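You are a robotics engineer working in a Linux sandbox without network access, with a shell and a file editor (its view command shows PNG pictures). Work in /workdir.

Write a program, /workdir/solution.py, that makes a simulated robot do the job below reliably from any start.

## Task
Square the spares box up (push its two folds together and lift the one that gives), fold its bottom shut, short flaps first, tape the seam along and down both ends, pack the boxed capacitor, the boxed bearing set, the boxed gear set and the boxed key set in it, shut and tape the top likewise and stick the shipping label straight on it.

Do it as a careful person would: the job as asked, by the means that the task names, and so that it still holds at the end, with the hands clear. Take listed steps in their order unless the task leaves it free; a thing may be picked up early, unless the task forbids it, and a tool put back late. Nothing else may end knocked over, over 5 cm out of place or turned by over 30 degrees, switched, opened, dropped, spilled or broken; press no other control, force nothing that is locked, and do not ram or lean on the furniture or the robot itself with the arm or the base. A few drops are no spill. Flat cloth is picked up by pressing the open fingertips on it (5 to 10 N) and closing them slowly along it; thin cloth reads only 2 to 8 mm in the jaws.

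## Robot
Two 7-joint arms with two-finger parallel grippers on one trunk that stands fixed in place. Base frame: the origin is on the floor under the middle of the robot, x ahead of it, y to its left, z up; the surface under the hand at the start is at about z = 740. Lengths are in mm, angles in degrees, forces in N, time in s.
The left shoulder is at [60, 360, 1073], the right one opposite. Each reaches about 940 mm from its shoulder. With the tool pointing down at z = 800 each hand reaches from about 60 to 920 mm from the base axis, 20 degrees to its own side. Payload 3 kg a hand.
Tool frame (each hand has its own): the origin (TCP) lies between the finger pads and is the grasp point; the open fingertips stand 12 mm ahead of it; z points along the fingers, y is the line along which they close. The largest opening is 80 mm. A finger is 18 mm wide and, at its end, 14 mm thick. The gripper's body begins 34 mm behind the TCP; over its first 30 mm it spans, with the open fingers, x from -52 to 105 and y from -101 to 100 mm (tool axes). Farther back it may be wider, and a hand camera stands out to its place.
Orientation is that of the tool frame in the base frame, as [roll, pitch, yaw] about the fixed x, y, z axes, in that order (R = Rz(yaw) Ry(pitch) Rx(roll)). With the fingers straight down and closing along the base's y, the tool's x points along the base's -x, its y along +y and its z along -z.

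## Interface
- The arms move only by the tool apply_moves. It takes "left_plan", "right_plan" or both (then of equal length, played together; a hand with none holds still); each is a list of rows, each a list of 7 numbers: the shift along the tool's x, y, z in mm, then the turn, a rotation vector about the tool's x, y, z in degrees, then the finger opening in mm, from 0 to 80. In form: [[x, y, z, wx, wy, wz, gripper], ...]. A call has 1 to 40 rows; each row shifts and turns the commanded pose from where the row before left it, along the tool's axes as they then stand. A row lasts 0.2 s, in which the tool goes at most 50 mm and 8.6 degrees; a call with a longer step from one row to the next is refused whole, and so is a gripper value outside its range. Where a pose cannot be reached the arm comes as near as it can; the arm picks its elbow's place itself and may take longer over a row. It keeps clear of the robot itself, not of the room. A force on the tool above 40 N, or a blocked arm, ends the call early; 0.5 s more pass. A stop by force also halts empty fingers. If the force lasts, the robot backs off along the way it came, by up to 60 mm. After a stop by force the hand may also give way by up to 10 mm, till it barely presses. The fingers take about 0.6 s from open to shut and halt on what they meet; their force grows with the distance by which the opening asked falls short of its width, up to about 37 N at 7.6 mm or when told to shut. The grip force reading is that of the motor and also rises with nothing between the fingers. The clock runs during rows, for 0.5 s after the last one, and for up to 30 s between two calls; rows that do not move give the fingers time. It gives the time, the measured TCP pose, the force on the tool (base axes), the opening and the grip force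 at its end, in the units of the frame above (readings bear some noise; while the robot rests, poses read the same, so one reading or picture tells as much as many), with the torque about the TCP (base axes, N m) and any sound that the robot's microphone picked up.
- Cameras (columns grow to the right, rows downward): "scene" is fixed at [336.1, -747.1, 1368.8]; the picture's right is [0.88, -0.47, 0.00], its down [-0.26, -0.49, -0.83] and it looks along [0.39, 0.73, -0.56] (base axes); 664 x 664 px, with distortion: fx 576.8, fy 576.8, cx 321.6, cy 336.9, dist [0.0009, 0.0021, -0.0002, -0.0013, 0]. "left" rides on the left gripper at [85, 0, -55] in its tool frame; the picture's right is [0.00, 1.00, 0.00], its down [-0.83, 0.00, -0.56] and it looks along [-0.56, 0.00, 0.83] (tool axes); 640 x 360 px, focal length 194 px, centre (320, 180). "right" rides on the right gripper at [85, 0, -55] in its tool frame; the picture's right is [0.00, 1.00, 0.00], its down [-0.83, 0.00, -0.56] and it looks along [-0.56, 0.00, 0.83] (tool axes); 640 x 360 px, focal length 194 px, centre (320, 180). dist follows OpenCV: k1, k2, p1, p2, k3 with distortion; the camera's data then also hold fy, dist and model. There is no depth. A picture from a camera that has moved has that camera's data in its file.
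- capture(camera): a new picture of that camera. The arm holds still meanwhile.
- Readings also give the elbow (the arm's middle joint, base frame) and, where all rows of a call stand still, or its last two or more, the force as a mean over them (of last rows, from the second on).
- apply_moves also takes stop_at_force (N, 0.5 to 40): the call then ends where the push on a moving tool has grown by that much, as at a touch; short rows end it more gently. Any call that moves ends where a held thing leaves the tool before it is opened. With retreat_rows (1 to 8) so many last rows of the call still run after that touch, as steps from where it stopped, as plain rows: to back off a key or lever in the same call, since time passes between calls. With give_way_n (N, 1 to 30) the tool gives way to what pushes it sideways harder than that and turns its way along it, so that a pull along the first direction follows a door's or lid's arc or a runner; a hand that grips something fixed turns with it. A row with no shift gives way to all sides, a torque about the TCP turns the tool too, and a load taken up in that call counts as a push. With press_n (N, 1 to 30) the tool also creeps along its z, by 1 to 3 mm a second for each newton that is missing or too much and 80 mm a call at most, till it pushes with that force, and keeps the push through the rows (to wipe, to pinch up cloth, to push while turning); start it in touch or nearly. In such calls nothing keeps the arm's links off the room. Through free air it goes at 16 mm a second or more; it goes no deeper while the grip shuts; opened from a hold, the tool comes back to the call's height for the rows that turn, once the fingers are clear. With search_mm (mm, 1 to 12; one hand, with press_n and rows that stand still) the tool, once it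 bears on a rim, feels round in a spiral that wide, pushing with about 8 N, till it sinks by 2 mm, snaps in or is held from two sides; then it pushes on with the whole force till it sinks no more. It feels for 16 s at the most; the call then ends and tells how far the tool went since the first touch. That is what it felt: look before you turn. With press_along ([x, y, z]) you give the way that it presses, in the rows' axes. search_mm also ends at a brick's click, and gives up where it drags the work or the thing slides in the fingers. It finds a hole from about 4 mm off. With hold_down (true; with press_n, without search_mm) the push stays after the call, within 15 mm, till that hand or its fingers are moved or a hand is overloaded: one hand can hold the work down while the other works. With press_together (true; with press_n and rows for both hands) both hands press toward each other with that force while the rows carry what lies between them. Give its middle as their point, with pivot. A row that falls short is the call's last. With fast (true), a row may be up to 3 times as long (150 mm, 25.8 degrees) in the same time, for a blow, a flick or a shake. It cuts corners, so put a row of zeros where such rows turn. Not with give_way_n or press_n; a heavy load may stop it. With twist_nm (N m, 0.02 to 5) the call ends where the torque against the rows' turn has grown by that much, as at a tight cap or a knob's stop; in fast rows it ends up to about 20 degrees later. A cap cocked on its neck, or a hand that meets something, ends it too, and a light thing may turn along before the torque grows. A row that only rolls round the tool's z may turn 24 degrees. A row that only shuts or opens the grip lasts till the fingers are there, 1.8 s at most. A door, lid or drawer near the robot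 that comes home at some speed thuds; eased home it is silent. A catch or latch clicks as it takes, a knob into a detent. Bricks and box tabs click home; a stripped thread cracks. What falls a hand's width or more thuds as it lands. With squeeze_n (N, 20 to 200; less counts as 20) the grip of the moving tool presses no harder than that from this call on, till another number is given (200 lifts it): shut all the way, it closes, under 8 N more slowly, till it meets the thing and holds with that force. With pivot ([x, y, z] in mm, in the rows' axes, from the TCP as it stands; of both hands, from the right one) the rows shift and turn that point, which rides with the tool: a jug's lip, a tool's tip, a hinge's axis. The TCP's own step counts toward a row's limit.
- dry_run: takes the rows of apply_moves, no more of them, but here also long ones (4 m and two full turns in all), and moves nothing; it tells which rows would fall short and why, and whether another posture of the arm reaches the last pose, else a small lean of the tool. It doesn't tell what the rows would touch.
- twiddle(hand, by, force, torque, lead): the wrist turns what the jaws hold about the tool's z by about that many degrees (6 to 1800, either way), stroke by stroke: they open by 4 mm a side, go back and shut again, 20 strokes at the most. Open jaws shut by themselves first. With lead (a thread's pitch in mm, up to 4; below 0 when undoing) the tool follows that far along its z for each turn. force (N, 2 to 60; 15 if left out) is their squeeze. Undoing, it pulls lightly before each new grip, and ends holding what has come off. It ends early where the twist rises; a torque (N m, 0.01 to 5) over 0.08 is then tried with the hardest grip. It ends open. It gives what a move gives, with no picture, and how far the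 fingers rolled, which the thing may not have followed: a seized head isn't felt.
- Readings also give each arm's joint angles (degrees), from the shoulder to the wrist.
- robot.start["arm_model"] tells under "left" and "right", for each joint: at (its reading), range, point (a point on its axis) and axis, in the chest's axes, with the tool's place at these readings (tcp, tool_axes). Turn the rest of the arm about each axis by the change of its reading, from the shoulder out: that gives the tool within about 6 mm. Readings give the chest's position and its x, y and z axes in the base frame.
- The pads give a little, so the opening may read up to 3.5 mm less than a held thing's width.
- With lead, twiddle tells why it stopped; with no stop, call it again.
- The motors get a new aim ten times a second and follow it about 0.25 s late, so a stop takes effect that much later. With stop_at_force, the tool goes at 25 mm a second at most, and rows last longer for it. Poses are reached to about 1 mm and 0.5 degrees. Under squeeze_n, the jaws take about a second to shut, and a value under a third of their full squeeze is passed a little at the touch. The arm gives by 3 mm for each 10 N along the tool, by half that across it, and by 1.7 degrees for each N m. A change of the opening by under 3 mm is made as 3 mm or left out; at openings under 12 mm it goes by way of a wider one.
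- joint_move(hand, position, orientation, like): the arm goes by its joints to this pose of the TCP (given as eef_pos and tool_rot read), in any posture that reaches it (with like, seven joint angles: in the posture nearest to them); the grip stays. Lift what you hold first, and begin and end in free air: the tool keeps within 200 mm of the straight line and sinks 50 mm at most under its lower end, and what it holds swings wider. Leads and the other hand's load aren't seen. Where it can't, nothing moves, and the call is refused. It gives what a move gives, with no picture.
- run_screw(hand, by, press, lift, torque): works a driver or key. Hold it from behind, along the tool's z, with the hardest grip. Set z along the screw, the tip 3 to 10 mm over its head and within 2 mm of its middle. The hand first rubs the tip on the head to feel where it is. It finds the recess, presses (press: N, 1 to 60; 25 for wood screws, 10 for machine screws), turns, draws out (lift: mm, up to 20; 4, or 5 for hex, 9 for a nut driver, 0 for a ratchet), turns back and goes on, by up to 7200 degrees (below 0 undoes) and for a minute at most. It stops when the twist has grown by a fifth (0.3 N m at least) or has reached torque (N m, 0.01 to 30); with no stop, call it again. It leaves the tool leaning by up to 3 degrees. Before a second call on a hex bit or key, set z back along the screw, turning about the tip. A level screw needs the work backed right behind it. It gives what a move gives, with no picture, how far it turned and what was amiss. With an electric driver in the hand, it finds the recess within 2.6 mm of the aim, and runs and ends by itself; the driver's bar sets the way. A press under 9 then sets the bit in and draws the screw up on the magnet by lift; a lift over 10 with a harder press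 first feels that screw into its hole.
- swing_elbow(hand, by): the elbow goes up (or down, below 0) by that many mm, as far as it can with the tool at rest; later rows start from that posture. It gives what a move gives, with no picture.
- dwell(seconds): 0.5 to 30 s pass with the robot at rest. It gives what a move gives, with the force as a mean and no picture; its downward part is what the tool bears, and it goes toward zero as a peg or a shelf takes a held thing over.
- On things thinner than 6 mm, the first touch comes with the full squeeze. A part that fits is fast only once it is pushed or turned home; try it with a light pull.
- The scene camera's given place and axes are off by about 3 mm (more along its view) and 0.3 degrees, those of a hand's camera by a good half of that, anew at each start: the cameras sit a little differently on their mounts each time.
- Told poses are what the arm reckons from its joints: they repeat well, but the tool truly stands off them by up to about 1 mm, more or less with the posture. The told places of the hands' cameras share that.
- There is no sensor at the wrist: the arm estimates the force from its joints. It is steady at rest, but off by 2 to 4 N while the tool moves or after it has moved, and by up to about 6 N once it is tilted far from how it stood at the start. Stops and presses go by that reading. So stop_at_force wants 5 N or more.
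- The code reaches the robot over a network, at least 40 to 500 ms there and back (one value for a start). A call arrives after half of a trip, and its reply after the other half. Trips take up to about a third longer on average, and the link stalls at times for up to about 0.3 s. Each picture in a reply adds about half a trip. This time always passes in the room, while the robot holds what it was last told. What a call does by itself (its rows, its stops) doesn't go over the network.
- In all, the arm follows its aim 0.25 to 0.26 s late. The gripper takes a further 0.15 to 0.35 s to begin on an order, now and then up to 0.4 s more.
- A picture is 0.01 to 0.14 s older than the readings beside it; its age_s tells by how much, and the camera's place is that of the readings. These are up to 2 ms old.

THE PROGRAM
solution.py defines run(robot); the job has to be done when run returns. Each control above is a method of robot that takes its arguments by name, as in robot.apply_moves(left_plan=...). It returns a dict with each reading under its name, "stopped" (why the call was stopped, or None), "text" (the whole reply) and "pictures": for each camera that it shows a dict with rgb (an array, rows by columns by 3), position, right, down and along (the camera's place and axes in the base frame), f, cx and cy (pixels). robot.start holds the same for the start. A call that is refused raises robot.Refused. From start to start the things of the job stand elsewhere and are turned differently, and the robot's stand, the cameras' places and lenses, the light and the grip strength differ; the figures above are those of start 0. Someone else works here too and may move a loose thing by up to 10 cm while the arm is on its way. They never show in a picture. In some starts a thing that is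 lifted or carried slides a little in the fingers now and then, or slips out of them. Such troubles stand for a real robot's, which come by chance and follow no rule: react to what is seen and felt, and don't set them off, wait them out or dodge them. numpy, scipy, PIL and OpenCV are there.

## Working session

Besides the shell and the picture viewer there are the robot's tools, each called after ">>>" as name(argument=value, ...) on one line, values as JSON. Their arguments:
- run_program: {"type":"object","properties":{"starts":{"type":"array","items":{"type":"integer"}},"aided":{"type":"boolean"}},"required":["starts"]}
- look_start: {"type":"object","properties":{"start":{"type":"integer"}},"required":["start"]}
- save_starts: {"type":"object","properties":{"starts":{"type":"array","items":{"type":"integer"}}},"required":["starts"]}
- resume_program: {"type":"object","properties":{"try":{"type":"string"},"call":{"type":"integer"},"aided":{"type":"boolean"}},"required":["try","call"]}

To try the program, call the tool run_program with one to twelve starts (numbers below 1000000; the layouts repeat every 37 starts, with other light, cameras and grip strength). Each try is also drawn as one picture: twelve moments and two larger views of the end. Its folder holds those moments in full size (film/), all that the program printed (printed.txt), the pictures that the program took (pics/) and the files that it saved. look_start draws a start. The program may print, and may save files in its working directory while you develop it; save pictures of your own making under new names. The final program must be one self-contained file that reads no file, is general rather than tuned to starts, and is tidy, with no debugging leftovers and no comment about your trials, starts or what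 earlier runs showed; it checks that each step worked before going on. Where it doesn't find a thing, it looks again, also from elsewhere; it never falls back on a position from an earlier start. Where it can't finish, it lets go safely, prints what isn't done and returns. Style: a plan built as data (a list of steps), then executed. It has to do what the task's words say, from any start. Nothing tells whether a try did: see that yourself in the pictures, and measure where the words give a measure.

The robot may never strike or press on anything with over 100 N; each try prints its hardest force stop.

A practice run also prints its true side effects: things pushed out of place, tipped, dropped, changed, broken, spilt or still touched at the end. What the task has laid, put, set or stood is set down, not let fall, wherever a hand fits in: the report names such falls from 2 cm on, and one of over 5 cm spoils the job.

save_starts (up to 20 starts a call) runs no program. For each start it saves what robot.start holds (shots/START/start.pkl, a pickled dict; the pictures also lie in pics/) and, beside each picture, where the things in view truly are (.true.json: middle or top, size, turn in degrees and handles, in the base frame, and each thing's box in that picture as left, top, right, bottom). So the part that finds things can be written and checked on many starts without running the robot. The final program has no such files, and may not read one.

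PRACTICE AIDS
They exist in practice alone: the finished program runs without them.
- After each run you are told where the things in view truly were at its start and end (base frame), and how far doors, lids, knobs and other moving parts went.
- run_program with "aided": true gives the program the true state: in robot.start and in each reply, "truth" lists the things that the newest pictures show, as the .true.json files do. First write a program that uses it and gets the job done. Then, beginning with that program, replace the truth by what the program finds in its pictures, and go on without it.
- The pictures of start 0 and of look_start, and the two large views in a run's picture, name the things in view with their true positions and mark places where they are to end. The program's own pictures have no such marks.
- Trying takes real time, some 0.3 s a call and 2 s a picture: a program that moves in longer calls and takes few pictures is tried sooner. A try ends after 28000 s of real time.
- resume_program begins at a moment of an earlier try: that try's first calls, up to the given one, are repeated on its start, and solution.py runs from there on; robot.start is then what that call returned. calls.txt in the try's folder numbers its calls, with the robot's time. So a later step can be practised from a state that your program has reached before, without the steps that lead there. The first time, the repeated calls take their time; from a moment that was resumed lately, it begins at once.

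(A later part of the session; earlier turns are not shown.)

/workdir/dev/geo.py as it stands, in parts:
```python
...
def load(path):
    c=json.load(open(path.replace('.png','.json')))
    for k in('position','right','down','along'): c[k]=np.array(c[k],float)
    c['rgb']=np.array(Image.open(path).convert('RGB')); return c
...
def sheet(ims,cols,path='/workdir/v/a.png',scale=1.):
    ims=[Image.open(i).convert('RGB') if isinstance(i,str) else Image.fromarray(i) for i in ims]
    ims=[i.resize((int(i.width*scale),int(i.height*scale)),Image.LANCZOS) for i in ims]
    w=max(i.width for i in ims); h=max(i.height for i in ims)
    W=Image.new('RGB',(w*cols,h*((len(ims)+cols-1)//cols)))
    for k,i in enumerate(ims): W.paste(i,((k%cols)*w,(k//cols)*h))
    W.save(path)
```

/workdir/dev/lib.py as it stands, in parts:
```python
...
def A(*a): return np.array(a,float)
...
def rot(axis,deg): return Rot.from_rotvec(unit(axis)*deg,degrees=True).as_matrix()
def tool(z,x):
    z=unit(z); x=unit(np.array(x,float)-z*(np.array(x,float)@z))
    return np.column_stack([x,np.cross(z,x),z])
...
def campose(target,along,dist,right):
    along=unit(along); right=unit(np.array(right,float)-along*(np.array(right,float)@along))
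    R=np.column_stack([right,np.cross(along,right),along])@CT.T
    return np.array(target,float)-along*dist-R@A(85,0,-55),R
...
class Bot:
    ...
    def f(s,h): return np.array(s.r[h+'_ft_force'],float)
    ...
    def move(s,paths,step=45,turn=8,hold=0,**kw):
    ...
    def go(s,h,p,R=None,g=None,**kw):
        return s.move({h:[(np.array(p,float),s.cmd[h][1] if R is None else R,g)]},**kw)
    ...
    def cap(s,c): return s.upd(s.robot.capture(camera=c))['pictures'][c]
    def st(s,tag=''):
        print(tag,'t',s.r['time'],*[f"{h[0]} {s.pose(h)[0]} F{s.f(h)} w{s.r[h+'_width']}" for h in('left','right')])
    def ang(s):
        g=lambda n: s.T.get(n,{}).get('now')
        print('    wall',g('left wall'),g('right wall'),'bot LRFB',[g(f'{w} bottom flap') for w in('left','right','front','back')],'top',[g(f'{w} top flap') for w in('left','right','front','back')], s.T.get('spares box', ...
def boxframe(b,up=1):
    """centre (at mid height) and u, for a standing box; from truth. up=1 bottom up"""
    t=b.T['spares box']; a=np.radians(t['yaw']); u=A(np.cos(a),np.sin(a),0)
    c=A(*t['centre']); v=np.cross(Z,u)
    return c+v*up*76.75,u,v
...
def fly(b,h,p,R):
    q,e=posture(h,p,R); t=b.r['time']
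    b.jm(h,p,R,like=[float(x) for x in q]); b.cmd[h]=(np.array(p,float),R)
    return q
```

>>> resume_program(try="034_start4", call=224, aided=true)

```text
start 4: the program ran to its end; ended at 433 s after 19 calls; force stops 0; side effects: none; picture: runs/036_start4/film.png
truly, at the start (base frame, mm): spares box middle [537.0, 22.0, 742.0], turned -87.0 degrees; boxed capacitor middle [654.0, 286.0, 767.0], turned 37.0 degrees; spares box inside top [492.0, 19.0, 818.0], turned -87.0 degrees; boxed bearing set middle [736.0, 347.0, 766.0], turned 42.0 degrees; boxed gear set middle [589.0, 368.0, 769.0], turned 32.0 degrees; boxed key set middle [665.0, 437.0, 765.0], turned 48.0 degrees; shipping label middle [817.0, -300.0, 815.0], turned -72.0 degrees; spares box back bottom flap middle [456.0, -133.0, 751.0], turned to 0.0 degrees (shut 90.0, open 0.0); spares box back wall middle [545.0, -128.0, 751.0], turned to 178.0 degrees (shut 90.0, open 0.0); spares box front bottom flap middle [448.0, 17.0, 742.0], turned to 0.0 degrees (shut 90.0, open 0.0); spares box left bottom flap middle [450.0, 52.0, 748.0], turned to 0.0 degrees (shut 90.0, open 0.0); spares box left wall middle [535.0, 57.0, 748.0], turned to 2.0 degrees (shut 90.0, open 0.0); spares box right bottom flap middle [462.0, -168.0, 744.0], turned to -0.0 degrees (shut 90.0, open 0.0); spares box right wall middle [547.0, -163.0, 744.0], turned to 2.0 degrees (shut 90.0, open 0.0); spares box back top flap middle [633.0, -123.0, 751.0], turned to 0.0 degrees (shut 90.0, open 0.0); spares box front top flap middle [626.0, 26.0, 742.0], turned to 0.0 degrees (shut 90.0, open 0.0)
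truly, at the end (base frame, mm): spares box middle [544.0, -121.0, 792.0], turned 177.0 degrees; boxed capacitor middle [654.0, 286.0, 767.0], turned 37.0 degrees; spares box inside top [548.0, -44.0, 748.0], turned 177.0 degrees; boxed bearing set middle [736.0, 347.0, 766.0], turned 42.0 degrees; boxed gear set middle [589.0, 368.0, 769.0], turned 32.0 degrees; boxed key set middle [665.0, 437.0, 765.0], turned 48.0 degrees; shipping label middle [817.0, -300.0, 815.0], turned -72.0 degrees; spares box back top flap middle [552.0, 37.0, 881.0], turned to -7.5 degrees (shut 90.0, open 0.0); spares box front top flap middle [544.0, -126.0, 881.0], turned to -7.5 degrees (shut 90.0, open 0.0); spares box right top flap middle [436.0, -39.0, 877.0], turned to 0.2 degrees (shut 90.0, open 0.0); spares box left top flap middle [661.0, -50.0, 877.0], turned to -1.2 degrees (shut 90.0, open 0.0); spares box back wall middle [552.0, 32.0, 792.0], turned to 90.3 degrees (shut 90.0, open 0.0); spares box right wall middle [436.0, -39.0, 792.0], turned to 89.7 degrees (shut 90.0, open 0.0); spares box left wall middle [660.0, -50.0, 792.0], turned to 89.6 degrees (shut 90.0, open 0.0); spares box right bottom flap middle [474.0, -40.0, 746.0], turned to 89.9 degrees (shut 90.0, open 0.0); spares box left bottom flap middle [622.0, -48.0, 746.0], turned to 89.9 degrees (shut 90.0, open 0.0)
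truly, parts that move: spares box back bottom flap turns from 90 (shut) to 0 (open) degrees: 0 at the start, 0 to 90.2 on the way, 90.2 at the end; spares box back wall turns from 90 (shut) to 0 (open) degrees: 178 at the start, 90.3 to 178 on the way, 90.3 at the end; spares box front bottom flap turns from 90 (shut) to 0 (open) degrees: 0 at the start, 0 to 90.2 on the way, 90.2 at the end; spares box left bottom flap turns from 90 (shut) to 0 (open) degrees: 0 at the start, 0 to 89.9 on the way, 89.9 at the end; spares box left wall turns from 90 (shut) to 0 (open) degrees: 2 at the start, 2 to 89.7 on the way, 89.6 at the end; spares box right bottom flap turns from 90 (shut) to 0 (open) degrees: -0 at the start, -0 to 89.9 on the way, 89.9 at the end; spares box right wall turns from 90 (shut) to 0 (open) degrees: 2 at the start, 2 to 89.7 on the way, 89.7 at the end; spares box back top flap turns from 90 (shut) to 0 (open) degrees: 0 at the start, -18.6 to 0.5 on the way, -7.5 at the end
[550.3 -47.3 792. ] [ 1. -0. -0.] [ 0.  1. -0.] None
[ 22.8  -3.   16.  125.3   1.   57.6  37.3] [21.1, -2.9, 17.7, 125.1, 0.9, 57.8, 37.2] 404.3
[  11.8   13.7   11.3  104.2   -3.    62.5 -154.8] [12.2, 13.7, 10.9, 104.1, -3.0, 62.5, -154.7] 409.7
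above t 411.4 l [466.9  31.5 989.8] F[ 0.2 -2.5  1.2] w39.9 r [ 633.9 -125.3  989.1] F[-0.3  0.3  0.5] w39.9
    wall 89.7 89.7 bot LRFB [89.9, 89.9, 90.2, None] top [-1.2, 0.2, 0.7, 0.5] [549.0, -124.0, 792.0] 179.0 90
pinch t 415.9 l [466.8  31.  914.3] F[0.3 0.  2.7] w2.8 r [ 634.  -125.3  914. ] F[0.5 0.8 0.1] w2.8
    wall 89.7 89.7 bot LRFB [89.9, 89.9, 90.2, 90.2] top [-1.2, 0.2, 0.6, 0.3] [549.0, -124.0, 792.0] 179.0 90
5 t 418.0 l [467.6  37.2 914.2] F[ 1.1 -1.7  1.8] w2.8 r [ 633.9 -131.9  914. ] F[-3.1  2.5  0.2] w2.8
    wall 89.7 89.7 bot LRFB [89.9, 89.9, 90.2, 90.2] top [-1.2, 0.2, -4.6, -4.6] [549.0, -124.0, 793.0] 179.0 90
10 t 420.2 l [467.1  42.7 913.6] F[ 3.5 -3.8  0.5] w2.8 r [ 633.2 -137.3  913.2] F[-2.5  3.6  0.6] w2.8
    wall 89.7 89.7 bot LRFB [89.9, 89.9, 90.2, 90.2] top [-1.2, 0.2, -9.2, -9.1] [549.0, -124.0, 792.0] 179.0 90
15 t 422.3 l [467.5  48.7 912.3] F[ 1.6 -4.3  1.1] w2.8 r [ 633.3 -143.2  911.8] F[-2.9  3.2 -0.6] w2.8
    wall 89.7 89.7 bot LRFB [89.9, 89.9, 90.2, 90.2] top [-1.2, 0.2, -13.7, -14.0] [549.0, -124.0, 792.0] 179.0 90
20 t 424.5 l [467.8  54.8 910.6] F[ 2.4 -4.   1.3] w2.8 r [ 633.2 -148.3  910.2] F[-2.3  3.5 -0.5] w2.8
    wall 89.7 89.7 bot LRFB [89.9, 89.9, 90.2, 90.2] top [-1.2, 0.2, -18.5, -18.5] [549.0, -124.0, 792.0] 179.0 90
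open t 432.9 l [467.2  55.7 910.3] F[ 0.9 -0.7  0.3] w39.9 r [ 633.6 -150.3  910.1] F[-1.2 -0.5 -1.1] w39.9
    wall 89.6 89.7 bot LRFB [89.9, 89.9, 90.2, 90.2] top [-1.2, 0.2, -7.5, -7.5] [544.0, -121.0, 792.0] 177.0 90
```

```bash
cd /workdir
grep -n "" runs/036_start4/calls.txt | sed -n '225,236p'
cat > solution.py <<'E'
import sys; sys.path.insert(0,'/workdir/dev')
from lib import *
def run(robot):
    b=Bot(robot)
    def rep(tag,c='left'): b.st(tag); b.cap(c); b.ang()
    b.cap('left')
    c,u,v=boxframe(b,-1); u=-u; v=-v
    S={'left':1,'right':-1}
    def pinch(h,ang,z,g,out=0):
        Q=rot(Z,ang); s=S[h]; F=rot(u,-s*out)
        return c+Q@(-u*s*85+v*s*76.75+Z*50.5+F@Z*(77+z)),Q@F@tool(-Z,-u*s),g
    for h in S: fly(b,h,*pinch(h,0,130,40)[:2])
    b.move({h:[pinch(h,0,70,40)] for h in S})
    b.move({h:[pinch(h,0,-5,40)] for h in S},step=20); b.move({h:[pinch(h,0,-5,0)] for h in S},hold=5)
    b.move({h:[pinch(h,-a,-5,0) for a in range(5,91,5)] for h in S}); rep('turned')
    for o in (20,40,55):
        r=b.move({h:[pinch(h,-90,-5,0,k) for k in np.linspace(o-15,o,4)] for h in S},step=6,hold=2); rep(o)
        if r['stopped'] or abs(b.f('left')[0])>15: return
    robot.dwell(seconds=3)
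    b.move({h:[pinch(h,-90,-5,0,k) for k in (47,40,35,30)] for h in S},step=6,hold=2); rep('back')
    b.move({h:[pinch(h,-90,-5,40,30)] for h in S},hold=4); b.move({h:[pinch(h,-90,60,40,30)] for h in S}); rep('open')
    b.move({'right':[(A(500,-350,1050),tool(-Z,-Y))],'left':[(A(600,200,1050),tool(-Z,Y))]})
    b.cap('left'); c,u,v=boxframe(b,-1); print(c,u,v)
    if u[1]<0: u,v=-u,-v
    w=-v  # away from robot
    for name,al,ac in(('capacitor',-1,-1),('bearing set',-1,1),('gear set',1,-1),('key set',1,1)):
        fly(b,'left',A(620,330,1000),tool(-Z,A(1,1,0))); b.cap('left')
        t=b.T['boxed '+name]; L,W,H=t['size']; d=rot(Z,t['yaw'])@X
        if d@A(1,.3,0)<0: d=-d
        R=tool(-Z*np.cos(.26)+d*np.sin(.26),d); off=ac*(L/2-10)
        p=A(*t['centre'])-d*off+Z*(H/2-11)-R[:,2]*12
        b.go('left',p+Z*60,R,W+24); b.go('left',p,step=10,hold=1); b.move({'left':[(p,R,0)]},hold=6,squeeze_n=20); f0=b.f('left')
        b.go('left',p+Z*230); rep(name); print('   grip',b.r['left_gripper_force'],b.T['boxed '+name])
        def at(z,beta,along,across):
            R=rot(w,beta*al)@tool(-Z*np.cos(.26)+w*np.sin(.26),w)
            return A(c[0],c[1],z)+u*along*al+w*across,R
        b.move({'left':[at(990,0,0,0)]}); b.move({'left':[at(860,0,0,0)]},step=20,hold=1); rep(' in')
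        b.move({'left':[at(830,17,20,ac*3-3)]},step=6,hold=2); rep(' tilt')
        b.move({'left':[at(797,17,21,ac*7-3)]},step=4,hold=2); rep(' low'); print('   ',b.T.get('boxed '+name),b.r['left_joint angles'])
        b.move({'left':[(*b.cmd['left'],W+8)]},hold=4)
        b.move({'left':[at(830,17,20,0),at(860,0,0,0)]},step=8); b.move({'left':[at(990,0,0,0)]}); rep(' out'); print('   ',b.T.get('boxed '+name))
        c,_,_=boxframe(b,-1)
E
```

```text
225:225 401.1 s capture
226:226 404.3 s joint_move
227:227 409.7 s joint_move
228:228 411.4 s apply_moves
229:229 411.6 s capture
230:230 413.3 s apply_moves
231:231 415.9 s apply_moves
232:232 416.1 s capture
233:233 418.0 s apply_moves
234:234 418.3 s capture
235:235 420.2 s apply_moves
236:236 420.4 s capture
```

>>> resume_program(try="034_start4", call=224, aided=true)

```text
start 4: the program ran to its end; ended at 564 s after 94 calls; force stops 0; side effects: boxed capacitor was let fall 3 cm into its place; picture: runs/037_start4/film.png
truly, at the start (base frame, mm): spares box middle [537.0, 22.0, 742.0], turned -87.0 degrees; boxed capacitor middle [654.0, 286.0, 767.0], turned 37.0 degrees; spares box inside top [492.0, 19.0, 818.0], turned -87.0 degrees; boxed bearing set middle [736.0, 347.0, 766.0], turned 42.0 degrees; boxed gear set middle [589.0, 368.0, 769.0], turned 32.0 degrees; boxed key set middle [665.0, 437.0, 765.0], turned 48.0 degrees; shipping label middle [817.0, -300.0, 815.0], turned -72.0 degrees; spares box back bottom flap middle [456.0, -133.0, 751.0], turned to 0.0 degrees (shut 90.0, open 0.0); spares box back wall middle [545.0, -128.0, 751.0], turned to 178.0 degrees (shut 90.0, open 0.0); spares box front bottom flap middle [448.0, 17.0, 742.0], turned to 0.0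 degrees (shut 90.0, open 0.0); spares box left bottom flap middle [450.0, 52.0, 748.0], turned to 0.0 degrees (shut 90.0, open 0.0); spares box left wall middle [535.0, 57.0, 748.0], turned to 2.0 degrees (shut 90.0, open 0.0); spares box right bottom flap middle [462.0, -168.0, 744.0], turned to -0.0 degrees (shut 90.0, open 0.0); spares box right wall middle [547.0, -163.0, 744.0], turned to 2.0 degrees (shut 90.0, open 0.0); spares box back top flap middle [633.0, -123.0, 751.0], turned to 0.0 degrees (shut 90.0, open 0.0); spares box front top flap middle [626.0, 26.0, 742.0], turned to 0.0 degrees (shut 90.0, open 0.0)
truly, at the end (base frame, mm): spares box middle [477.0, -45.0, 792.0], turned 88.0 degrees; boxed capacitor middle [525.0, -78.0, 761.0], turned -1.0 degrees; spares box inside top [553.0, -48.0, 748.0], turned 88.0 degrees; boxed bearing set middle [587.0, -74.0, 760.0], turned -6.0 degrees; boxed gear set middle [527.0, -14.0, 764.0], turned -2.0 degrees; boxed key set middle [584.0, -26.0, 775.0], turned 1.0 degrees; shipping label middle [817.0, -300.0, 815.0], turned -72.0 degrees; spares box back top flap middle [641.0, -51.0, 880.0], turned to -16.9 degrees (shut 90.0, open 0.0); spares box front top flap middle [463.0, -45.0, 879.0], turned to -20.0 degrees (shut 90.0, open 0.0); spares box right top flap middle [558.0, 64.0, 877.0], turned to -0.7 degrees (shut 90.0, open 0.0); spares box left top flap middle [549.0, -160.0, 877.0], turned to -1.2 degrees (shut 90.0, open 0.0); spares box back wall middle [630.0, -51.0, 792.0], turned to 90.3 degrees (shut 90.0, open 0.0); spares box right wall middle [558.0, 64.0, 792.0], turned to 89.7 degrees (shut 90.0, open 0.0); spares box left wall middle [549.0, -160.0, 792.0], turned to 89.7 degrees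 (shut 90.0, open 0.0); spares box front bottom flap middle [515.0, -47.0, 742.0], turned to 90.1 degrees (shut 90.0, open 0.0); spares box back bottom flap middle [592.0, -49.0, 742.0], turned to 90.0 degrees (shut 90.0, open 0.0)
truly, parts that move: spares box back bottom flap turns from 90 (shut) to 0 (open) degrees: 0 at the start, 0 to 90.2 on the way, 90 at the end; spares box back wall turns from 90 (shut) to 0 (open) degrees: 178 at the start, 90.3 to 178 on the way, 90.3 at the end; spares box front bottom flap turns from 90 (shut) to 0 (open) degrees: 0 at the start, 0 to 90.2 on the way, 90.1 at the end; spares box left bottom flap turns from 90 (shut) to 0 (open) degrees: 0 at the start, 0 to 89.9 on the way, 89.8 at the end; spares box left wall turns from 90 (shut) to 0 (open) degrees: 2 at the start, 2 to 89.7 on the way, 89.7 at the end; spares box right bottom flap turns from 90 (shut) to 0 (open) degrees: -0 at the start, -0 to 89.9 on the way, 89.7 at the end; spares box right wall turns from 90 (shut) to 0 (open) degrees: 2 at the start, 2 to 89.7 on the way, 89.7 at the end; spares box back top flap turns from 90 (shut) to 0 (open) degrees: 0 at the start, -33.3 to 0.5 on the way, -16.9 at the end
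all 89.7 89.7 bot LRFB [89.8, 89.8, 90.1, 90.1] top [-1.2, -0.7, -20.1, -16.9] [477.0, -43.0, 792.0] 88.0 90
 low t 524.2 l [545.1 -24.5 798.4] F[ 2.2 -1.2  5.2] w46.5 r [ 500.5 -350.6 1048.8] F[ 0.2  0.4 -0.5] w39.9
    wall 89.7 89.7 bot LRFB [89.8, 89.8, 90.1, 90.1] top [-1.2, -0.7, -20.0, -16.8] [476.0, -43.0, 792.0] 87.0 90
    {'name': 'boxed gear set', 'centre': [526.0, -19.0, 782.0], 'size': [66.0, 48.0, 34.0], 'yaw': -2.0, 'tilt': 17, 'foot_top_z': [758.0, 805.0]} [35.8, 36.9, 6.5, 108.8, -42.1, 41.1, -108.9]
 out t 531.1 l [554.  -46.3 989.4] F[ 0.7 -0.2 -1.6] w56.7 r [ 500.7 -350.6 1048.7] F[-1.  -0.6  0.8] w39.9
    wall 89.7 89.7 bot LRFB [89.8, 89.8, 90.1, 90.1] top [-1.2, -0.7, -20.0, -16.8] [476.0, -45.0, 792.0] 88.0 90
    {'name': 'boxed gear set', 'centre': [526.0, -13.0, 764.0], 'size': [66.0, 48.0, 34.0], 'yaw': -2.0, 'tilt': 8, 'foot_top_z': [744.0, 784.0]}
key set t 542.7 l [ 650.1  420.8 1008.5] F[ 0.6 -0.5  0.9] w35.0 r [ 500.3 -350.  1048.9] F[-1.5 -0.3  0.1] w39.9
    wall 89.7 89.7 bot LRFB [89.8, 89.8, 90.1, 90.1] top [-1.2, -0.7, -20.0, -16.8] [476.0, -45.0, 792.0] 88.0 90
   grip 17.7 {'name': 'boxed key set', 'centre': [665.0, 437.0, 995.0], 'size': [58.0, 36.0, 26.0], 'yaw': 48.0, 'tilt': 0, 'foot_top_z': [982.0, 1008.0]}
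 in t 549.9 l [552.7 -47.4 859.7] F[ 0.9 -0.8 -1. ] w35.0 r [ 500.4 -350.  1048.8] F[-1.2  1.4  0.2] w39.9
    wall 89.7 89.7 bot LRFB [89.8, 89.8, 90.1, 90.1] top [-1.2, -0.7, -20.0, -16.8] [476.0, -45.0, 792.0] 88.0 90
 tilt t 552.9 l [553.4 -27.  830.2] F[ 0.5 -1.4  0.3] w35.0 r [ 500.4 -350.  1048.9] F[-0.6  1.2 -0.4] w39.9
    wall 89.7 89.7 bot LRFB [89.8, 89.8, 90.1, 90.1] top [-1.2, -0.7, -20.0, -16.8] [476.0, -45.0, 792.0] 88.0 90
 low t 556.2 l [558.7 -29.8 807. ] F[-1.4 -1.7 18.6] w35.0 r [ 500.1 -350.  1049. ] F[-0.7  1.3 -0.7] w39.9
    wall 89.7 89.7 bot LRFB [89.8, 89.8, 90.1, 90.1] top [-1.2, -0.7, -20.0, -17.8] [476.0, -45.0, 792.0] 88.0 90
    {'name': 'boxed key set', 'centre': [580.0, -26.0, 792.0], 'size': [58.0, 36.0, 26.0], 'yaw': -1.0, 'tilt': 16, 'foot_top_z': [773.0, 811.0]} [35.9, 37.4, 6.1, 106.6, -41.5, 41.7, -110.7]
 out t 563.3 l [553.2 -47.9 990.6] F[ 0.8 -1.   0.2] w44.1 r [ 500.7 -350.3 1048.7] F[-0.2 -0.5  1.2] w39.9
    wall 89.7 89.7 bot LRFB [89.8, 89.7, 90.1, 90.0] top [-1.2, -0.7, -20.0, -16.9] [477.0, -45.0, 792.0] 88.0 90
    {'name': 'boxed key set', 'centre': [584.0, -26.0, 775.0], 'size': [58.0, 36.0, 26.0], 'yaw': 1.0, 'tilt': 43, 'foot_top_z': [744.0, 806.0]}
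```

```bash
cd /workdir; cut -c1-200 runs/037_start4/printed.txt | sed -e 's/ r \[ *500.*//' -e 's/wall.*top/top/' | head -62; python3 -c "
import sys,glob; sys.path.insert(0,'dev')
from geo import *
d='runs/037_start4/'
f=sorted(glob.glob(d+'pics/*left.png')); print(len(f))
sheet([f[5],f[7],f[8],f[9],f[11],f[12],f[18],f[-2],f[-1]],3,scale=.7)"
```

```text
turned t 419.9 l [628.5  36.1 914.7] F[1.4 0.2 2.9] w2.8 r [ 472.1 -130.8  914.3] F[-1.6 -1.9  0.8] w2.8
    top [-1.2, 0.2, 0.3, 0.4] [474.0, -46.0, 792.0] 89.0 90
20 t 423.0 l [651.8  35.1 911. ] F[-1.4 -2.1  2.7] w3.1 r [ 448.7 -129.9  910.5] F[ 3.1 -0.5  2. ] w2.8
    top [-1.2, 0.2, -18.4, -18.5] [473.0, -46.0, 792.0] 89.0 90
  OFF left [-8.   0.8  5.2] 5.7 [16.4, 73.4, 27.2, 26.7, -9.8, 112.9, -60.4]
  >> left hand out of reach, approached as far as the arm can: row 7 (row 7: the arm is stretched; short by 4.0 mm and 2.0 degrees)
40 t 425.5 l [666.8  36.4 902.9] F[ 0.6 -0.5  3.3] w2.8 r [ 429.2 -130.   900.4] F[ 1.1 -0.6  3.9] w2.8
    top [-1.2, 0.2, -36.1, -33.2] [473.0, -46.0, 792.0] 89.0 90
  OFF left [-20.8   1.1  19.1] 20.7 [16.4, 73.4, 27.1, 26.7, -9.7, 112.9, -60.4]
  OFF right [14.4 -0.  15.6] 16.1 [17.3, -2.6, 13.1, 153.4, -105.3, 19.3, 42.0]
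  >> left hand out of reach, approached as far as the arm can: row 1 (row 1: the arm is stretched; short by 5.0 mm and 3.0 degrees)
55 t 426.9 l [666.7  36.5 902.9] F[ 1.  -1.8  4. ] w2.8 r [ 427.5 -129.9  899.4] F[0.2 1.5 4.6] w2.8
    top [-1.2, 0.2, -37.8, -33.2] [472.0, -46.0, 792.0] 89.0 90
  OFF left [ 2.1  0.7 -2. ] 4.3 [16.4, 73.4, 27.2, 26.7, -9.7, 112.9, -60.4]
  OFF right [-10.4   0.4  -7.2] 10.9 [17.9, -2.7, 13.7, 153.8, -109.1, 21.3, 46.5]
  >> left hand out of reach, approached as far as the arm can: row 1 (row 1: the arm is stretched; short by 5.0 mm and 3.0 degrees)
back t 431.9 l [666.7  36.5 902.9] F[ 1.1 -0.9  3.2] w2.8 r [ 425.7 -129.9  897.7] F[ 1.1 -0.4  5.2] w2.8
    top [-1.2, 0.2, -40.1, -33.3] [472.0, -46.0, 792.0] 89.0 90
  OFF left [-17.8   1.5 -29.9] 0.3 [17.1, 70.2, 24.3, 27.4, -8.9, 111.4, -60.8]
  >> left hand out of reach, approached as far as the arm can: row 2 (row 2: the arm is stretched; short by 33.0 mm and 0.0 degrees)
open t 435.6 l [679.3  36.7 931.2] F[ 0.2 -0.3 -0.4] w39.9 r [ 402.9 -129.6  959.8] F[-1.2 -0.4  1.7] w39.9
    top [-1.2, 0.2, -19.8, -16.6] [474.0, -44.0, 792.0] 88.0 90
[550.7 -46.7 792. ] [0. 1. 0.] [-1.  0.  0.]
capacitor t 452.2 l [ 668.4  297.3 1012.2] F[-0.1 -0.4 -0.6] w40.9
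    top [-1.2, 0.2, -19.8, -16.6] [474.0, -44.0, 792.0] 88.0 90
   grip 17.0 {'name': 'boxed capacitor', 'centre': [654.0, 286.0, 997.0], 'size': [62.0, 42.0, 30.0], 'yaw': 37.0, 'tilt': 0, 'foot_top_z': [982.0, 1012.0]}
 in t 457.5 l [550.5 -46.4 859.2] F[ 2.5 -0.7  0.3] w40.9
    top [-1.2, 0.2, -19.8, -16.6] [474.0, -44.0, 792.0] 88.0 90
 tilt t 460.4 l [543.5 -66.4 829.7] F[ 0.9 -0.9  0. ] w40.9
    top [-1.2, -0.1, -19.8, -16.6] [474.0, -44.0, 792.0] 88.0 90
  >> the left wrist leant on something, up to 39 N
  >> stopped in row 10 (left hand): the arm was blocked (hand on something outside); the commanded pose is now the measured one
 low t 463.5 l [542.7 -67.9 804.6] F[ 0.9 -1.2  0.7] w40.9
    top [-1.2, -0.1, -20.4, -16.6] [476.0, -45.0, 792.0] 88.0 90
    {'name': 'boxed capacitor', 'centre': [525.0, -72.0, 790.0], 'size': [62.0, 42.0, 30.0], 'yaw': -2.0, 'tilt': 17, 'foot_top_z': [769.0, 811.0]} [24.0, 37.8, 13.5, 118.0, -30.3, 3.8, -116.6]
 out t 469.8 l [550.3 -46.1 989.9] F[ 0.5 -0.3  0. ] w49.7
    top [-1.2, -0.4, -20.1, -16.6] [476.0, -44.0, 792.0] 88.0 90
    {'name': 'boxed capacitor', 'centre': [525.0, -74.0, 761.0], 'size': [62.0, 42.0, 30.0], 'yaw': 0.0, 'tilt': 7, 'foot_top_z': [744.0, 779.0]}
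bearing set t 481.6 l [ 721.4  334.5 1010.1] F[ 0.1 -0.7  0.1] w39.5
    top [-1.2, -0.4, -20.1, -16.6] [476.0, -44.0, 792.0] 88.0 90
   grip 18.7 {'name': 'boxed bearing set', 'centre': [736.0, 348.0, 996.0], 'size': [52.0, 40.0, 28.0], 'yaw': 42.0, 'tilt': 0, 'foot_top_z': [982.0, 1010.0]}
 in t 487.0 l [553.  -46.5 859.7] F[ 0.1 -0.3 -0.4] w39.5
    top [-1.2, -0.4, -20.1, -16.6] [476.0, -44.0, 792.0] 88.0 90
 tilt t 490.0 l [552.1 -66.8 830.6] F[-0.2 -0.9 -1.4] w39.5
    top [-1.2, -0.4, -20.1, -16.6] [476.0, -44.0, 792.0] 88.0 90
  >> the left forearm leant on something, up to 20 N
 low t 493.3 l [556.8 -68.2 806. ] F[-1.9  1.6 11.2] w39.5
    top [-1.2, -0.4, -19.7, -17.5] [476.0, -44.0, 792.0] 88.0 90
    {'name': 'boxed bearing set', 'centre': [576.0, -73.0, 792.0], 'size': [52.0, 40.0, 28.0], 'yaw': -3.0, 'tilt': 16, 'foot_top_z': [772.0, 812.0]} [23.5, 38.9, 13.6, 115.9, -29.3, 4.5, -118.6]
  >> the left forearm leant on something, up to 34 N
 out t 500.9 l [552.8 -45.7 990.3] F[ 1.6 -0.3  0.6] w47.6
    top [-1.2, -0.7, -20.1, -16.9] [477.0, -43.0, 792.0] 88.0 90
    {'name': 'boxed bearing set', 'centre': [581.0, -72.0, 774.0], 'size': [52.0, 40.0, 28.0], 'yaw': -8.0, 'tilt': 42, 'foot_top_z': [744.0, 804.0]}
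gear set t 512.5 l [ 605.8  378.  1016.6] F[-0.4 -0.3  2.1] w46.5
    top [-1.2, -0.7, -20.1, -16.9] [477.0, -43.0, 792.0] 88.0 90
   grip 17.4 {'name': 'boxed gear set', 'centre': [589.0, 368.0, 999.0], 'size': [66.0, 48.0, 34.0], 'yaw': 32.0, 'tilt': 0, 'foot_top_z': [982.0, 1016.0]}
 in t 518.0 l [553.4 -45.8 859.4] F[ 0.6 -1.  -0.6] w46.5
    top [-1.2, -0.7, -20.1, -16.9] [477.0, -43.0, 792.0] 88.0 90
 tilt t 520.9 l [547.9 -25.5 829.5] F[ 1.4 -1.4  1. ] w46.5
    top [-1.2, -0.7, -20.1, -16.9] [477.0, -43.0, 792.0] 88.0 90
 low t 524.2 l [545.1 -24.5 798.4] F[ 2.2 -1.2  5.2] w46.5
    top [-1.2, -0.7, -20.0, -16.8] [476.0, -43.0, 792.0] 87.0 90
32
```

View /workdir/v/a.png

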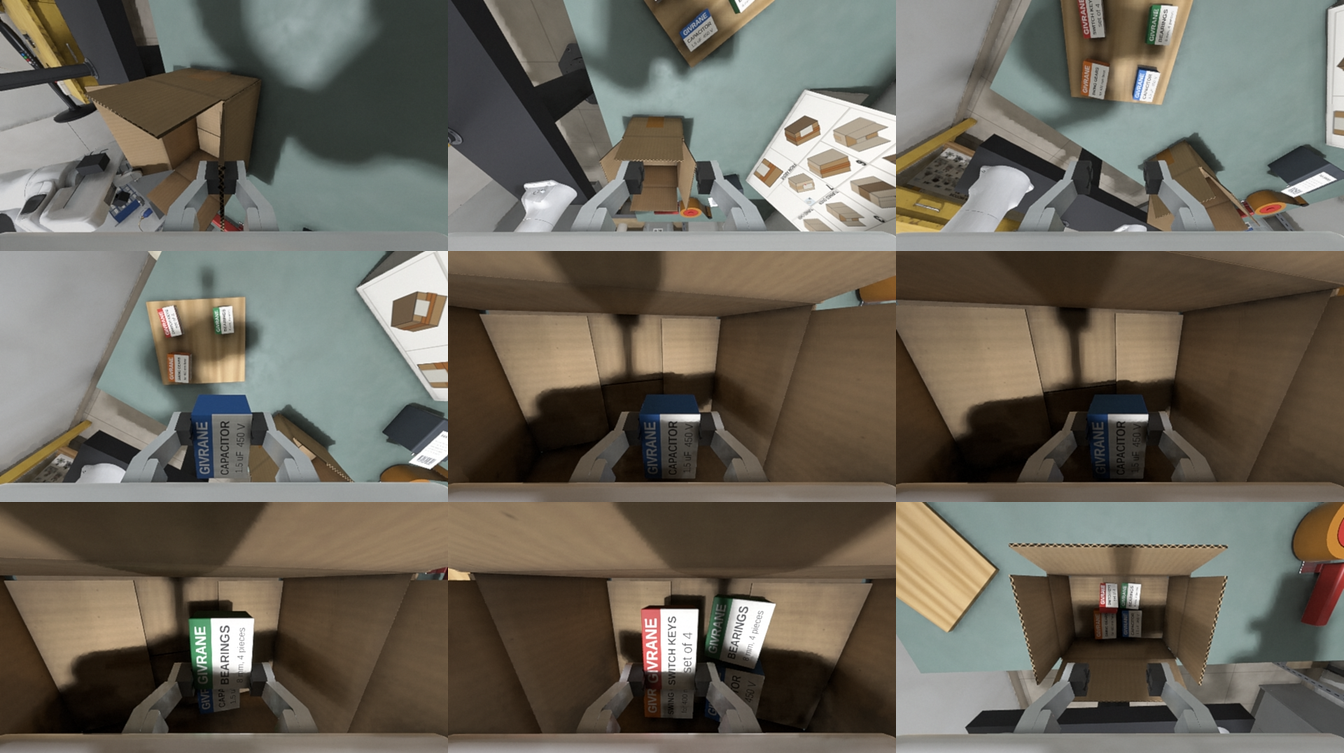

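```bash
cd /workdir
python3 - <<'E'
import json,glob,numpy as np,pickle
rows=[]
for s in range(37):
    T={}
    for f in glob.glob(f'shots/{s}/pics/*.true.json'):
        for t in json.load(open(f))['things']: T[t['name']]=t
    g=lambda n:(T[n]['centre'][0],T[n]['centre'][1],T[n].get('yaw',0)) if n in T else (np.nan,)*3
    w=[T[n]['centre'] for n in('spares box','spares box back wall') if n in T]
    c=np.mean(w,0)
    its=[g('boxed '+n) for n in('capacitor','bearing set','gear set','key set')]
    far=np.nanmax([np.hypot(i[0]-60,i[1]-360) for i in its]); miny=np.nanmin([i[1] for i in its])
    print(s,'box %4d %4d %4d'%(c[0],c[1],g('spares box')[2]),*['%s %4.0f %4.0f %4.0f'%(n[:5],*g(n)) for n in('picking board','red tape gun','label feeder')],'far %d miny %d'%(far,miny), [n for n in T if not n.startswith(('spares','boxed','picking','red','label','shipping'))])
E
```

```text
0 box  559  -47  119 picki  671  274  -18 red t  nan  nan  nan label  nan  nan  nan far 680 miny 201 []
1 box  675  -45  -90 picki  777  343 -171 red t  nan  nan  nan label  nan  nan  nan far 774 miny 281 []
2 box  654 -205  -93 picki  654  222  -45 red t  nan  nan  nan label  nan  nan  nan far 684 miny 143 []
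3 box  648  -94  -76 picki  nan  nan  nan red t  nan  nan  nan label  nan  nan  nan far 701 miny 214 []
4 box  541  -53  -87 picki  nan  nan  nan red t  nan  nan  nan label  nan  nan  nan far 676 miny 286 []
5 box  516 -108 -116 picki  nan  nan  nan red t  nan  nan  nan label  nan  nan  nan far 687 miny 286 []
6 box  655 -157 -104 picki  723  295 -179 red t  nan  nan  nan label  nan  nan  nan far 720 miny 239 []
7 box  679  -33  -93 picki  781  352   47 red t  nan  nan  nan label  nan  nan  nan far 801 miny 278 []
8 box  605   32    9 picki  677  346 -154 red t  nan  nan  nan label  815 -239 -105 far 683 miny 273 []
9 box  634 -150  -87 picki  nan  nan  nan red t  nan  nan  nan label  nan  nan  nan far 785 miny 150 []
10 box  628  -91  -97 picki  nan  nan  nan red t  677 -430   21 label  nan  nan  nan far 773 miny 269 []
11 box  671 -148 -101 picki  761  256   82 red t  667 -408   -4 label  nan  nan  nan far 770 miny 199 []
12 box  671  -91  -91 picki  nan  nan  nan red t  nan  nan  nan label  nan  nan  nan far 834 miny 276 []
13 box  525 -195  -90 picki  nan  nan  nan red t  536 -489    0 label  775 -345  -90 far 649 miny 141 []
14 box  722 -225  -98 picki  nan  nan  nan red t  nan  nan  nan label  nan  nan  nan far 869 miny 69 []
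15 box  618  113  -20 picki  664  421  113 red t  nan  nan  nan label  nan  nan  nan far 674 miny 358 []
16 box  624  -44 -133 picki  617  345 -102 red t  nan  nan  nan label  nan  nan  nan far 616 miny 281 []
17 box  734  -95  -84 picki  nan  nan  nan red t  nan  nan  nan label  nan  nan  nan far 789 miny 200 []
18 box  575 -210  -96 picki  690  129 -164 red t  571 -505  -11 label  nan  nan  nan far 739 miny 61 []
19 box  581 -124 -108 picki  667  386  148 red t  nan  nan  nan label  nan  nan  nan far 680 miny 318 []Traceback (most recent call last):
  File "<stdin>", line 12, in <module>
ValueError: cannot convert float NaN to integer
```

```bash
cd /workdir; cat > solution.py <<'E'
import sys; sys.path.insert(0,'/workdir/dev')
from lib import *
def run(robot):
    b=Bot(robot)
    L=A(817,-300,815); d=rot(Z,18)@X; e=np.cross(Z,d)
    b.go('right',A(600,-420,1000),g=80)
    for tg,al,dist,rt in((L-d*20,d-Z*2,170,e),(L-d*40-Z*10,d+e*.9-Z*.25,170,np.cross(Z,d+e))):
        for s in(1,-1):
            p,R=campose(tg,al,dist,rt*s)
            if R[2,0]>0 or R[:,0]@d<-.5: break
        print(p,R[:,2]); fly(b,'right',p,R); b.cap('right')
    print(b.T['shipping label'],b.T['label feeder'])
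    p,R=campose(A(1000,-100,880),X-Z*.6,260,-Y); print(p,R[:,2]); fly(b,'left',A(700,150,1100),tool(X-Z,Z)); b.cap('left')
E
```

```text
(no output)
```

>>> resume_program(try="033_start4", call=197, aided=true)

```text
start 4: the program ran to its end; ended at 366 s after 7 calls; force stops 0; side effects: none; picture: runs/038_start4/film.png
truly, at the start (base frame, mm): spares box middle [537.0, 22.0, 742.0], turned -87.0 degrees; boxed capacitor middle [654.0, 286.0, 767.0], turned 37.0 degrees; spares box inside top [492.0, 19.0, 818.0], turned -87.0 degrees; boxed bearing set middle [736.0, 347.0, 766.0], turned 42.0 degrees; boxed gear set middle [589.0, 368.0, 769.0], turned 32.0 degrees; boxed key set middle [665.0, 437.0, 765.0], turned 48.0 degrees; shipping label middle [817.0, -300.0, 815.0], turned -72.0 degrees; spares box back bottom flap middle [456.0, -133.0, 751.0], turned to 0.0 degrees (shut 90.0, open 0.0); spares box back wall middle [545.0, -128.0, 751.0], turned to 178.0 degrees (shut 90.0, open 0.0); spares box front bottom flap middle [448.0, 17.0, 742.0], turned to 0.0 degrees (shut 90.0, open 0.0); spares box left bottom flap middle [450.0, 52.0, 748.0], turned to 0.0 degrees (shut 90.0, open 0.0); spares box left wall middle [535.0, 57.0, 748.0], turned to 2.0 degrees (shut 90.0, open 0.0); spares box right bottom flap middle [462.0, -168.0, 744.0], turned to -0.0 degrees (shut 90.0, open 0.0); spares box right wall middle [547.0, -163.0, 744.0], turned to 2.0 degrees (shut 90.0, open 0.0); spares box back top flap middle [633.0, -123.0, 751.0], turned to 0.0 degrees (shut 90.0, open 0.0); spares box front top flap middle [626.0, 26.0, 742.0], turned to 0.0 degrees (shut 90.0, open 0.0)
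truly, at the end (base frame, mm): spares box middle [547.0, -124.0, 866.0], turned -1.0 degrees; boxed capacitor middle [654.0, 286.0, 767.0], turned 37.0 degrees; spares box inside top [548.0, -47.0, 911.0], turned -1.0 degrees; boxed bearing set middle [736.0, 347.0, 766.0], turned 42.0 degrees; boxed key set middle [665.0, 437.0, 765.0], turned 48.0 degrees; shipping label middle [817.0, -300.0, 815.0], turned -72.0 degrees; red tape gun middle [660.0, -475.0, 769.0], turned 1.0 degrees; label feeder middle [842.0, -292.0, 777.0], turned -72.0 degrees; spares box right bottom flap middle [622.0, -48.0, 913.0], turned to 90.0 degrees (shut 90.0, open 0.0); spares box back bottom flap middle [549.0, -8.0, 917.0], turned to 90.3 degrees (shut 90.0, open 0.0); spares box back wall middle [549.0, 30.0, 866.0], turned to 90.3 degrees (shut 90.0, open 0.0); spares box right wall middle [660.0, -48.0, 866.0], turned to 89.7 degrees (shut 90.0, open 0.0); spares box front top flap middle [547.0, -123.0, 778.0], turned to 0.8 degrees (shut 90.0, open 0.0); spares box front bottom flap middle [547.0, -86.0, 917.0], turned to 90.3 degrees (shut 90.0, open 0.0); spares box right top flap middle [660.0, -49.0, 782.0], turned to 0.2 degrees (shut 90.0, open 0.0); spares box back top flap middle [549.0, 29.0, 778.0], turned to 1.1 degrees (shut 90.0, open 0.0)
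truly, parts that move: spares box back bottom flap turns from 90 (shut) to 0 (open) degrees: 0 at the start, 0 to 90.3 on the way, 90.3 at the end; spares box back wall turns from 90 (shut) to 0 (open) degrees: 178 at the start, 90.3 to 178 on the way, 90.3 at the end; spares box front bottom flap turns from 90 (shut) to 0 (open) degrees: 0 at the start, 0 to 90.3 on the way, 90.3 at the end; spares box left bottom flap turns from 90 (shut) to 0 (open) degrees: 0 at the start, 0 to 90 on the way, 90 at the end; spares box left wall turns from 90 (shut) to 0 (open) degrees: 2 at the start, 2 to 89.7 on the way, 89.7 at the end; spares box right bottom flap turns from 90 (shut) to 0 (open) degrees: -0 at the start, -0 to 90 on the way, 90 at the end; spares box right wall turns from 90 (shut) to 0 (open) degrees: 2 at the start, 2 to 89.7 on the way, 89.7 at the end; spares box back top flap turns from 90 (shut) to 0 (open) degrees: 0 at the start, 0 to 1.1 on the way, 1.1 at the end
[ 798.9 -305.9  901.3] [-0.1 -0.  -1. ]
[ 744.5 -371.3  857.8] [ 0.4  0.6 -0.7]
{'name': 'shipping label', 'centre': [817.0, -300.0, 815.0], 'size': [76.0, 114.0, 0.0], 'yaw': -72.0, 'tilt': 0, 'foot_top_z': [814.0, 816.0]} {'name': 'label feeder', 'centre': [842.0, -292.0, 777.0], 'size': [120.0, 118.0, 75.0], 'yaw': -72.0, 'tilt': 0, 'foot_top_z': [740.0, 815.0]}
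[ 836.7 -100.   932. ] [1.  0.  0.1]
```

```bash
cd /workdir; python3 -c "
import sys,glob; sys.path.insert(0,'dev')
from geo import *
d=sorted(glob.glob('runs/*'))[-1]+'/'
f=sorted(glob.glob(d+'pics/*t.png')); print(f)
sheet(f[-3:],2,scale=1.1)"
```

```text
['runs/038_start4/pics/250_right.png', 'runs/038_start4/pics/252_right.png', 'runs/038_start4/pics/254_left.png']
```

View /workdir/v/a.png

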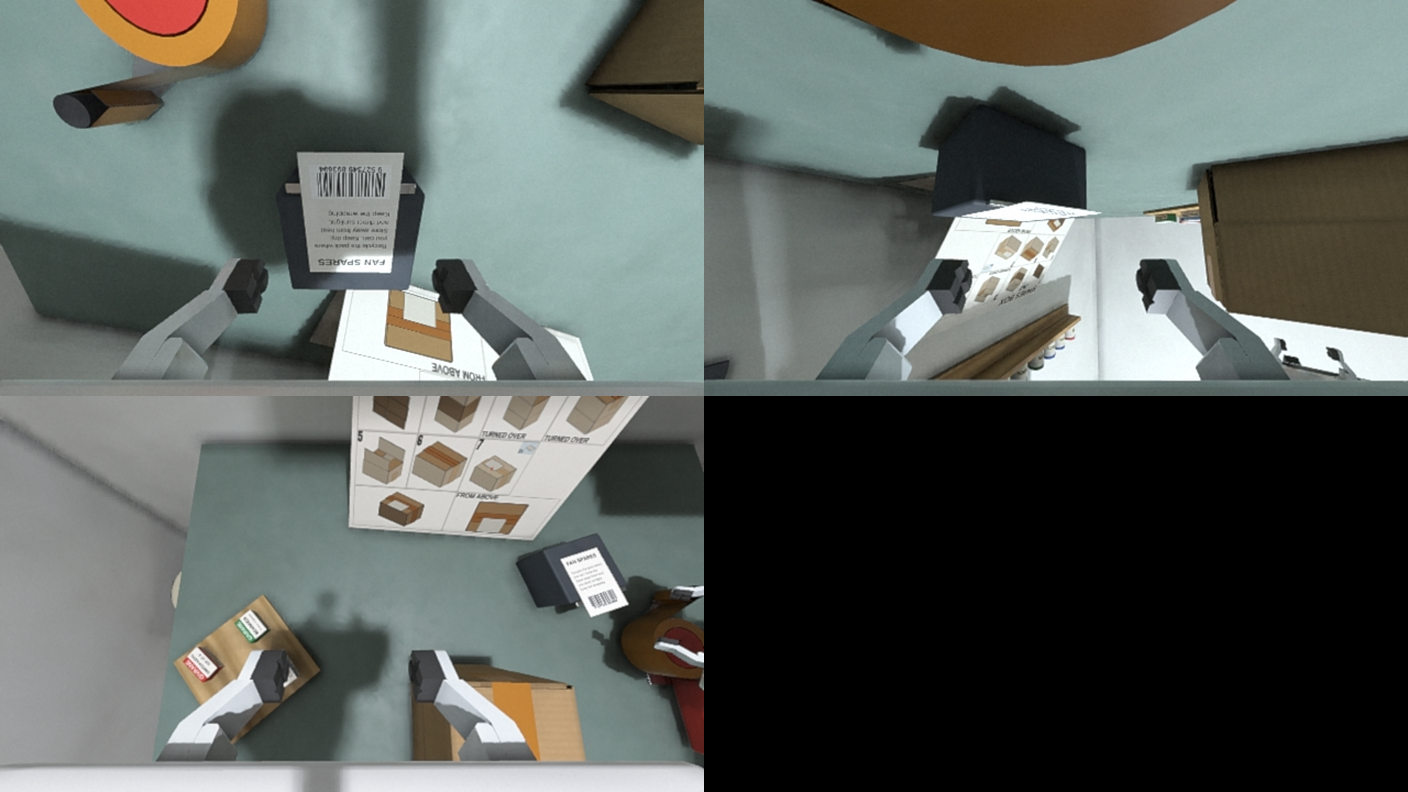

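```bash
cd /workdir; python3 -c "
import sys,glob; sys.path.insert(0,'dev')
from geo import *
from PIL import Image
a=Image.open('runs/038_start4/pics/254_left.png').crop((300,0,600,150)).resize((1200,600),Image.LANCZOS)
b=Image.open('runs/038_start4/pics/250_right.png').crop((280,240,560,360)).resize((1120,480),Image.LANCZOS).rotate(180)
sheet([np.array(a),np.array(b)],1)"
```

```text
(no output)
```

View /workdir/v/a.png

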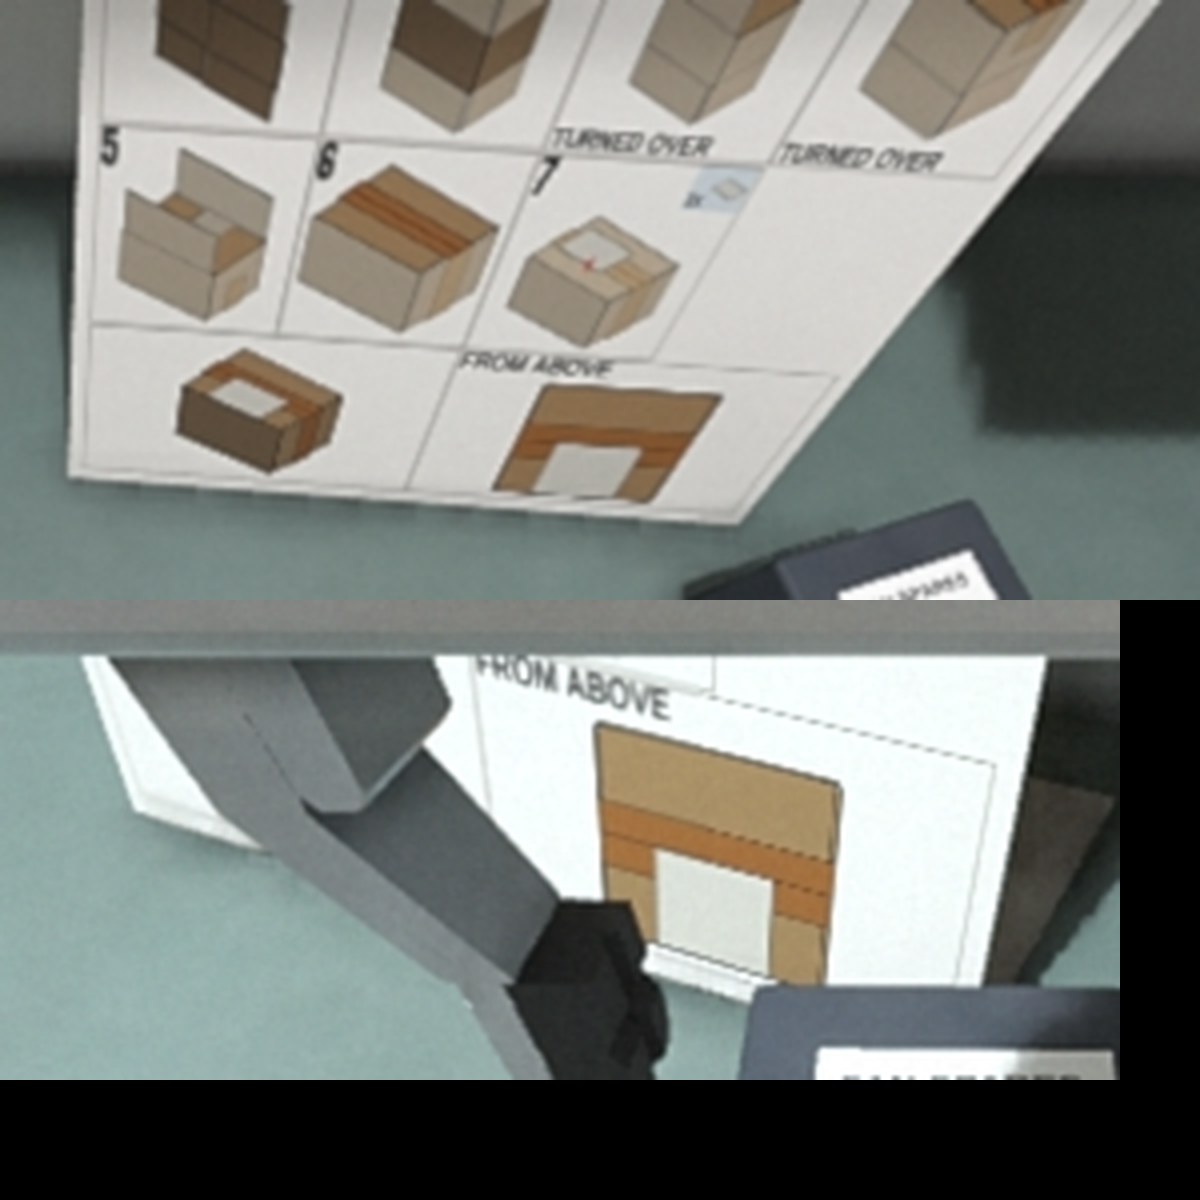

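```bash
cd /workdir
cat > solution.py <<'E'
import sys; sys.path.insert(0,'/workdir/dev')
from lib import *
def run(robot):
    b=Bot(robot)
    def rep(tag): b.st(tag); b.cap('right'); b.cap('left'); t=b.T['shipping label']; print('    ',t['centre'],t['size'],t['yaw'],t['tilt'],t['foot_top_z'],b.r['right_gripper_force'])
    b.cap('left'); c,u,v=boxframe(b)
    L=A(817,-300,815); d=rot(Z,18)@X; e=np.cross(Z,d)
    def pose(p,d,pitch,g): return p,tool(d*np.cos(np.radians(pitch))-Z*np.sin(np.radians(pitch)),np.cross(Z,d)),g
    P=L-d*48
    fly(b,'right',*pose(P-d*60+Z*150,d,34,30)[:2]); print(b.r['right_joint angles'])
    p,R=campose(A(700,-250,860),A(0.15,-1,-.35),330,-X); fly(b,'left',p,R)
    b.move({'right':[pose(P-d*40+Z*25,d,34,30)]}); b.move({'right':[pose(P,d,34,30)]},step=5,hold=2); rep('at')
    b.move({'right':[pose(P,d,34,0)]},hold=6); rep('pinch')
    b.move({'right':[pose(P+Z*25,d,34,0)]},step=4,hold=2); rep('up25')
    b.move({'right':[pose(P+Z*70,d,34,0)]},step=5,hold=2); rep('up70')
    b.move({'right':[pose(P+Z*140-d*30,d,34,0)]},step=8,hold=2); rep('up140')
    b.move({'right':[pose(P+Z*200-d*100,d,10,0)]},step=15,hold=2); rep('level')
    b.cap('scene')
E
```

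```text
(no output)
```

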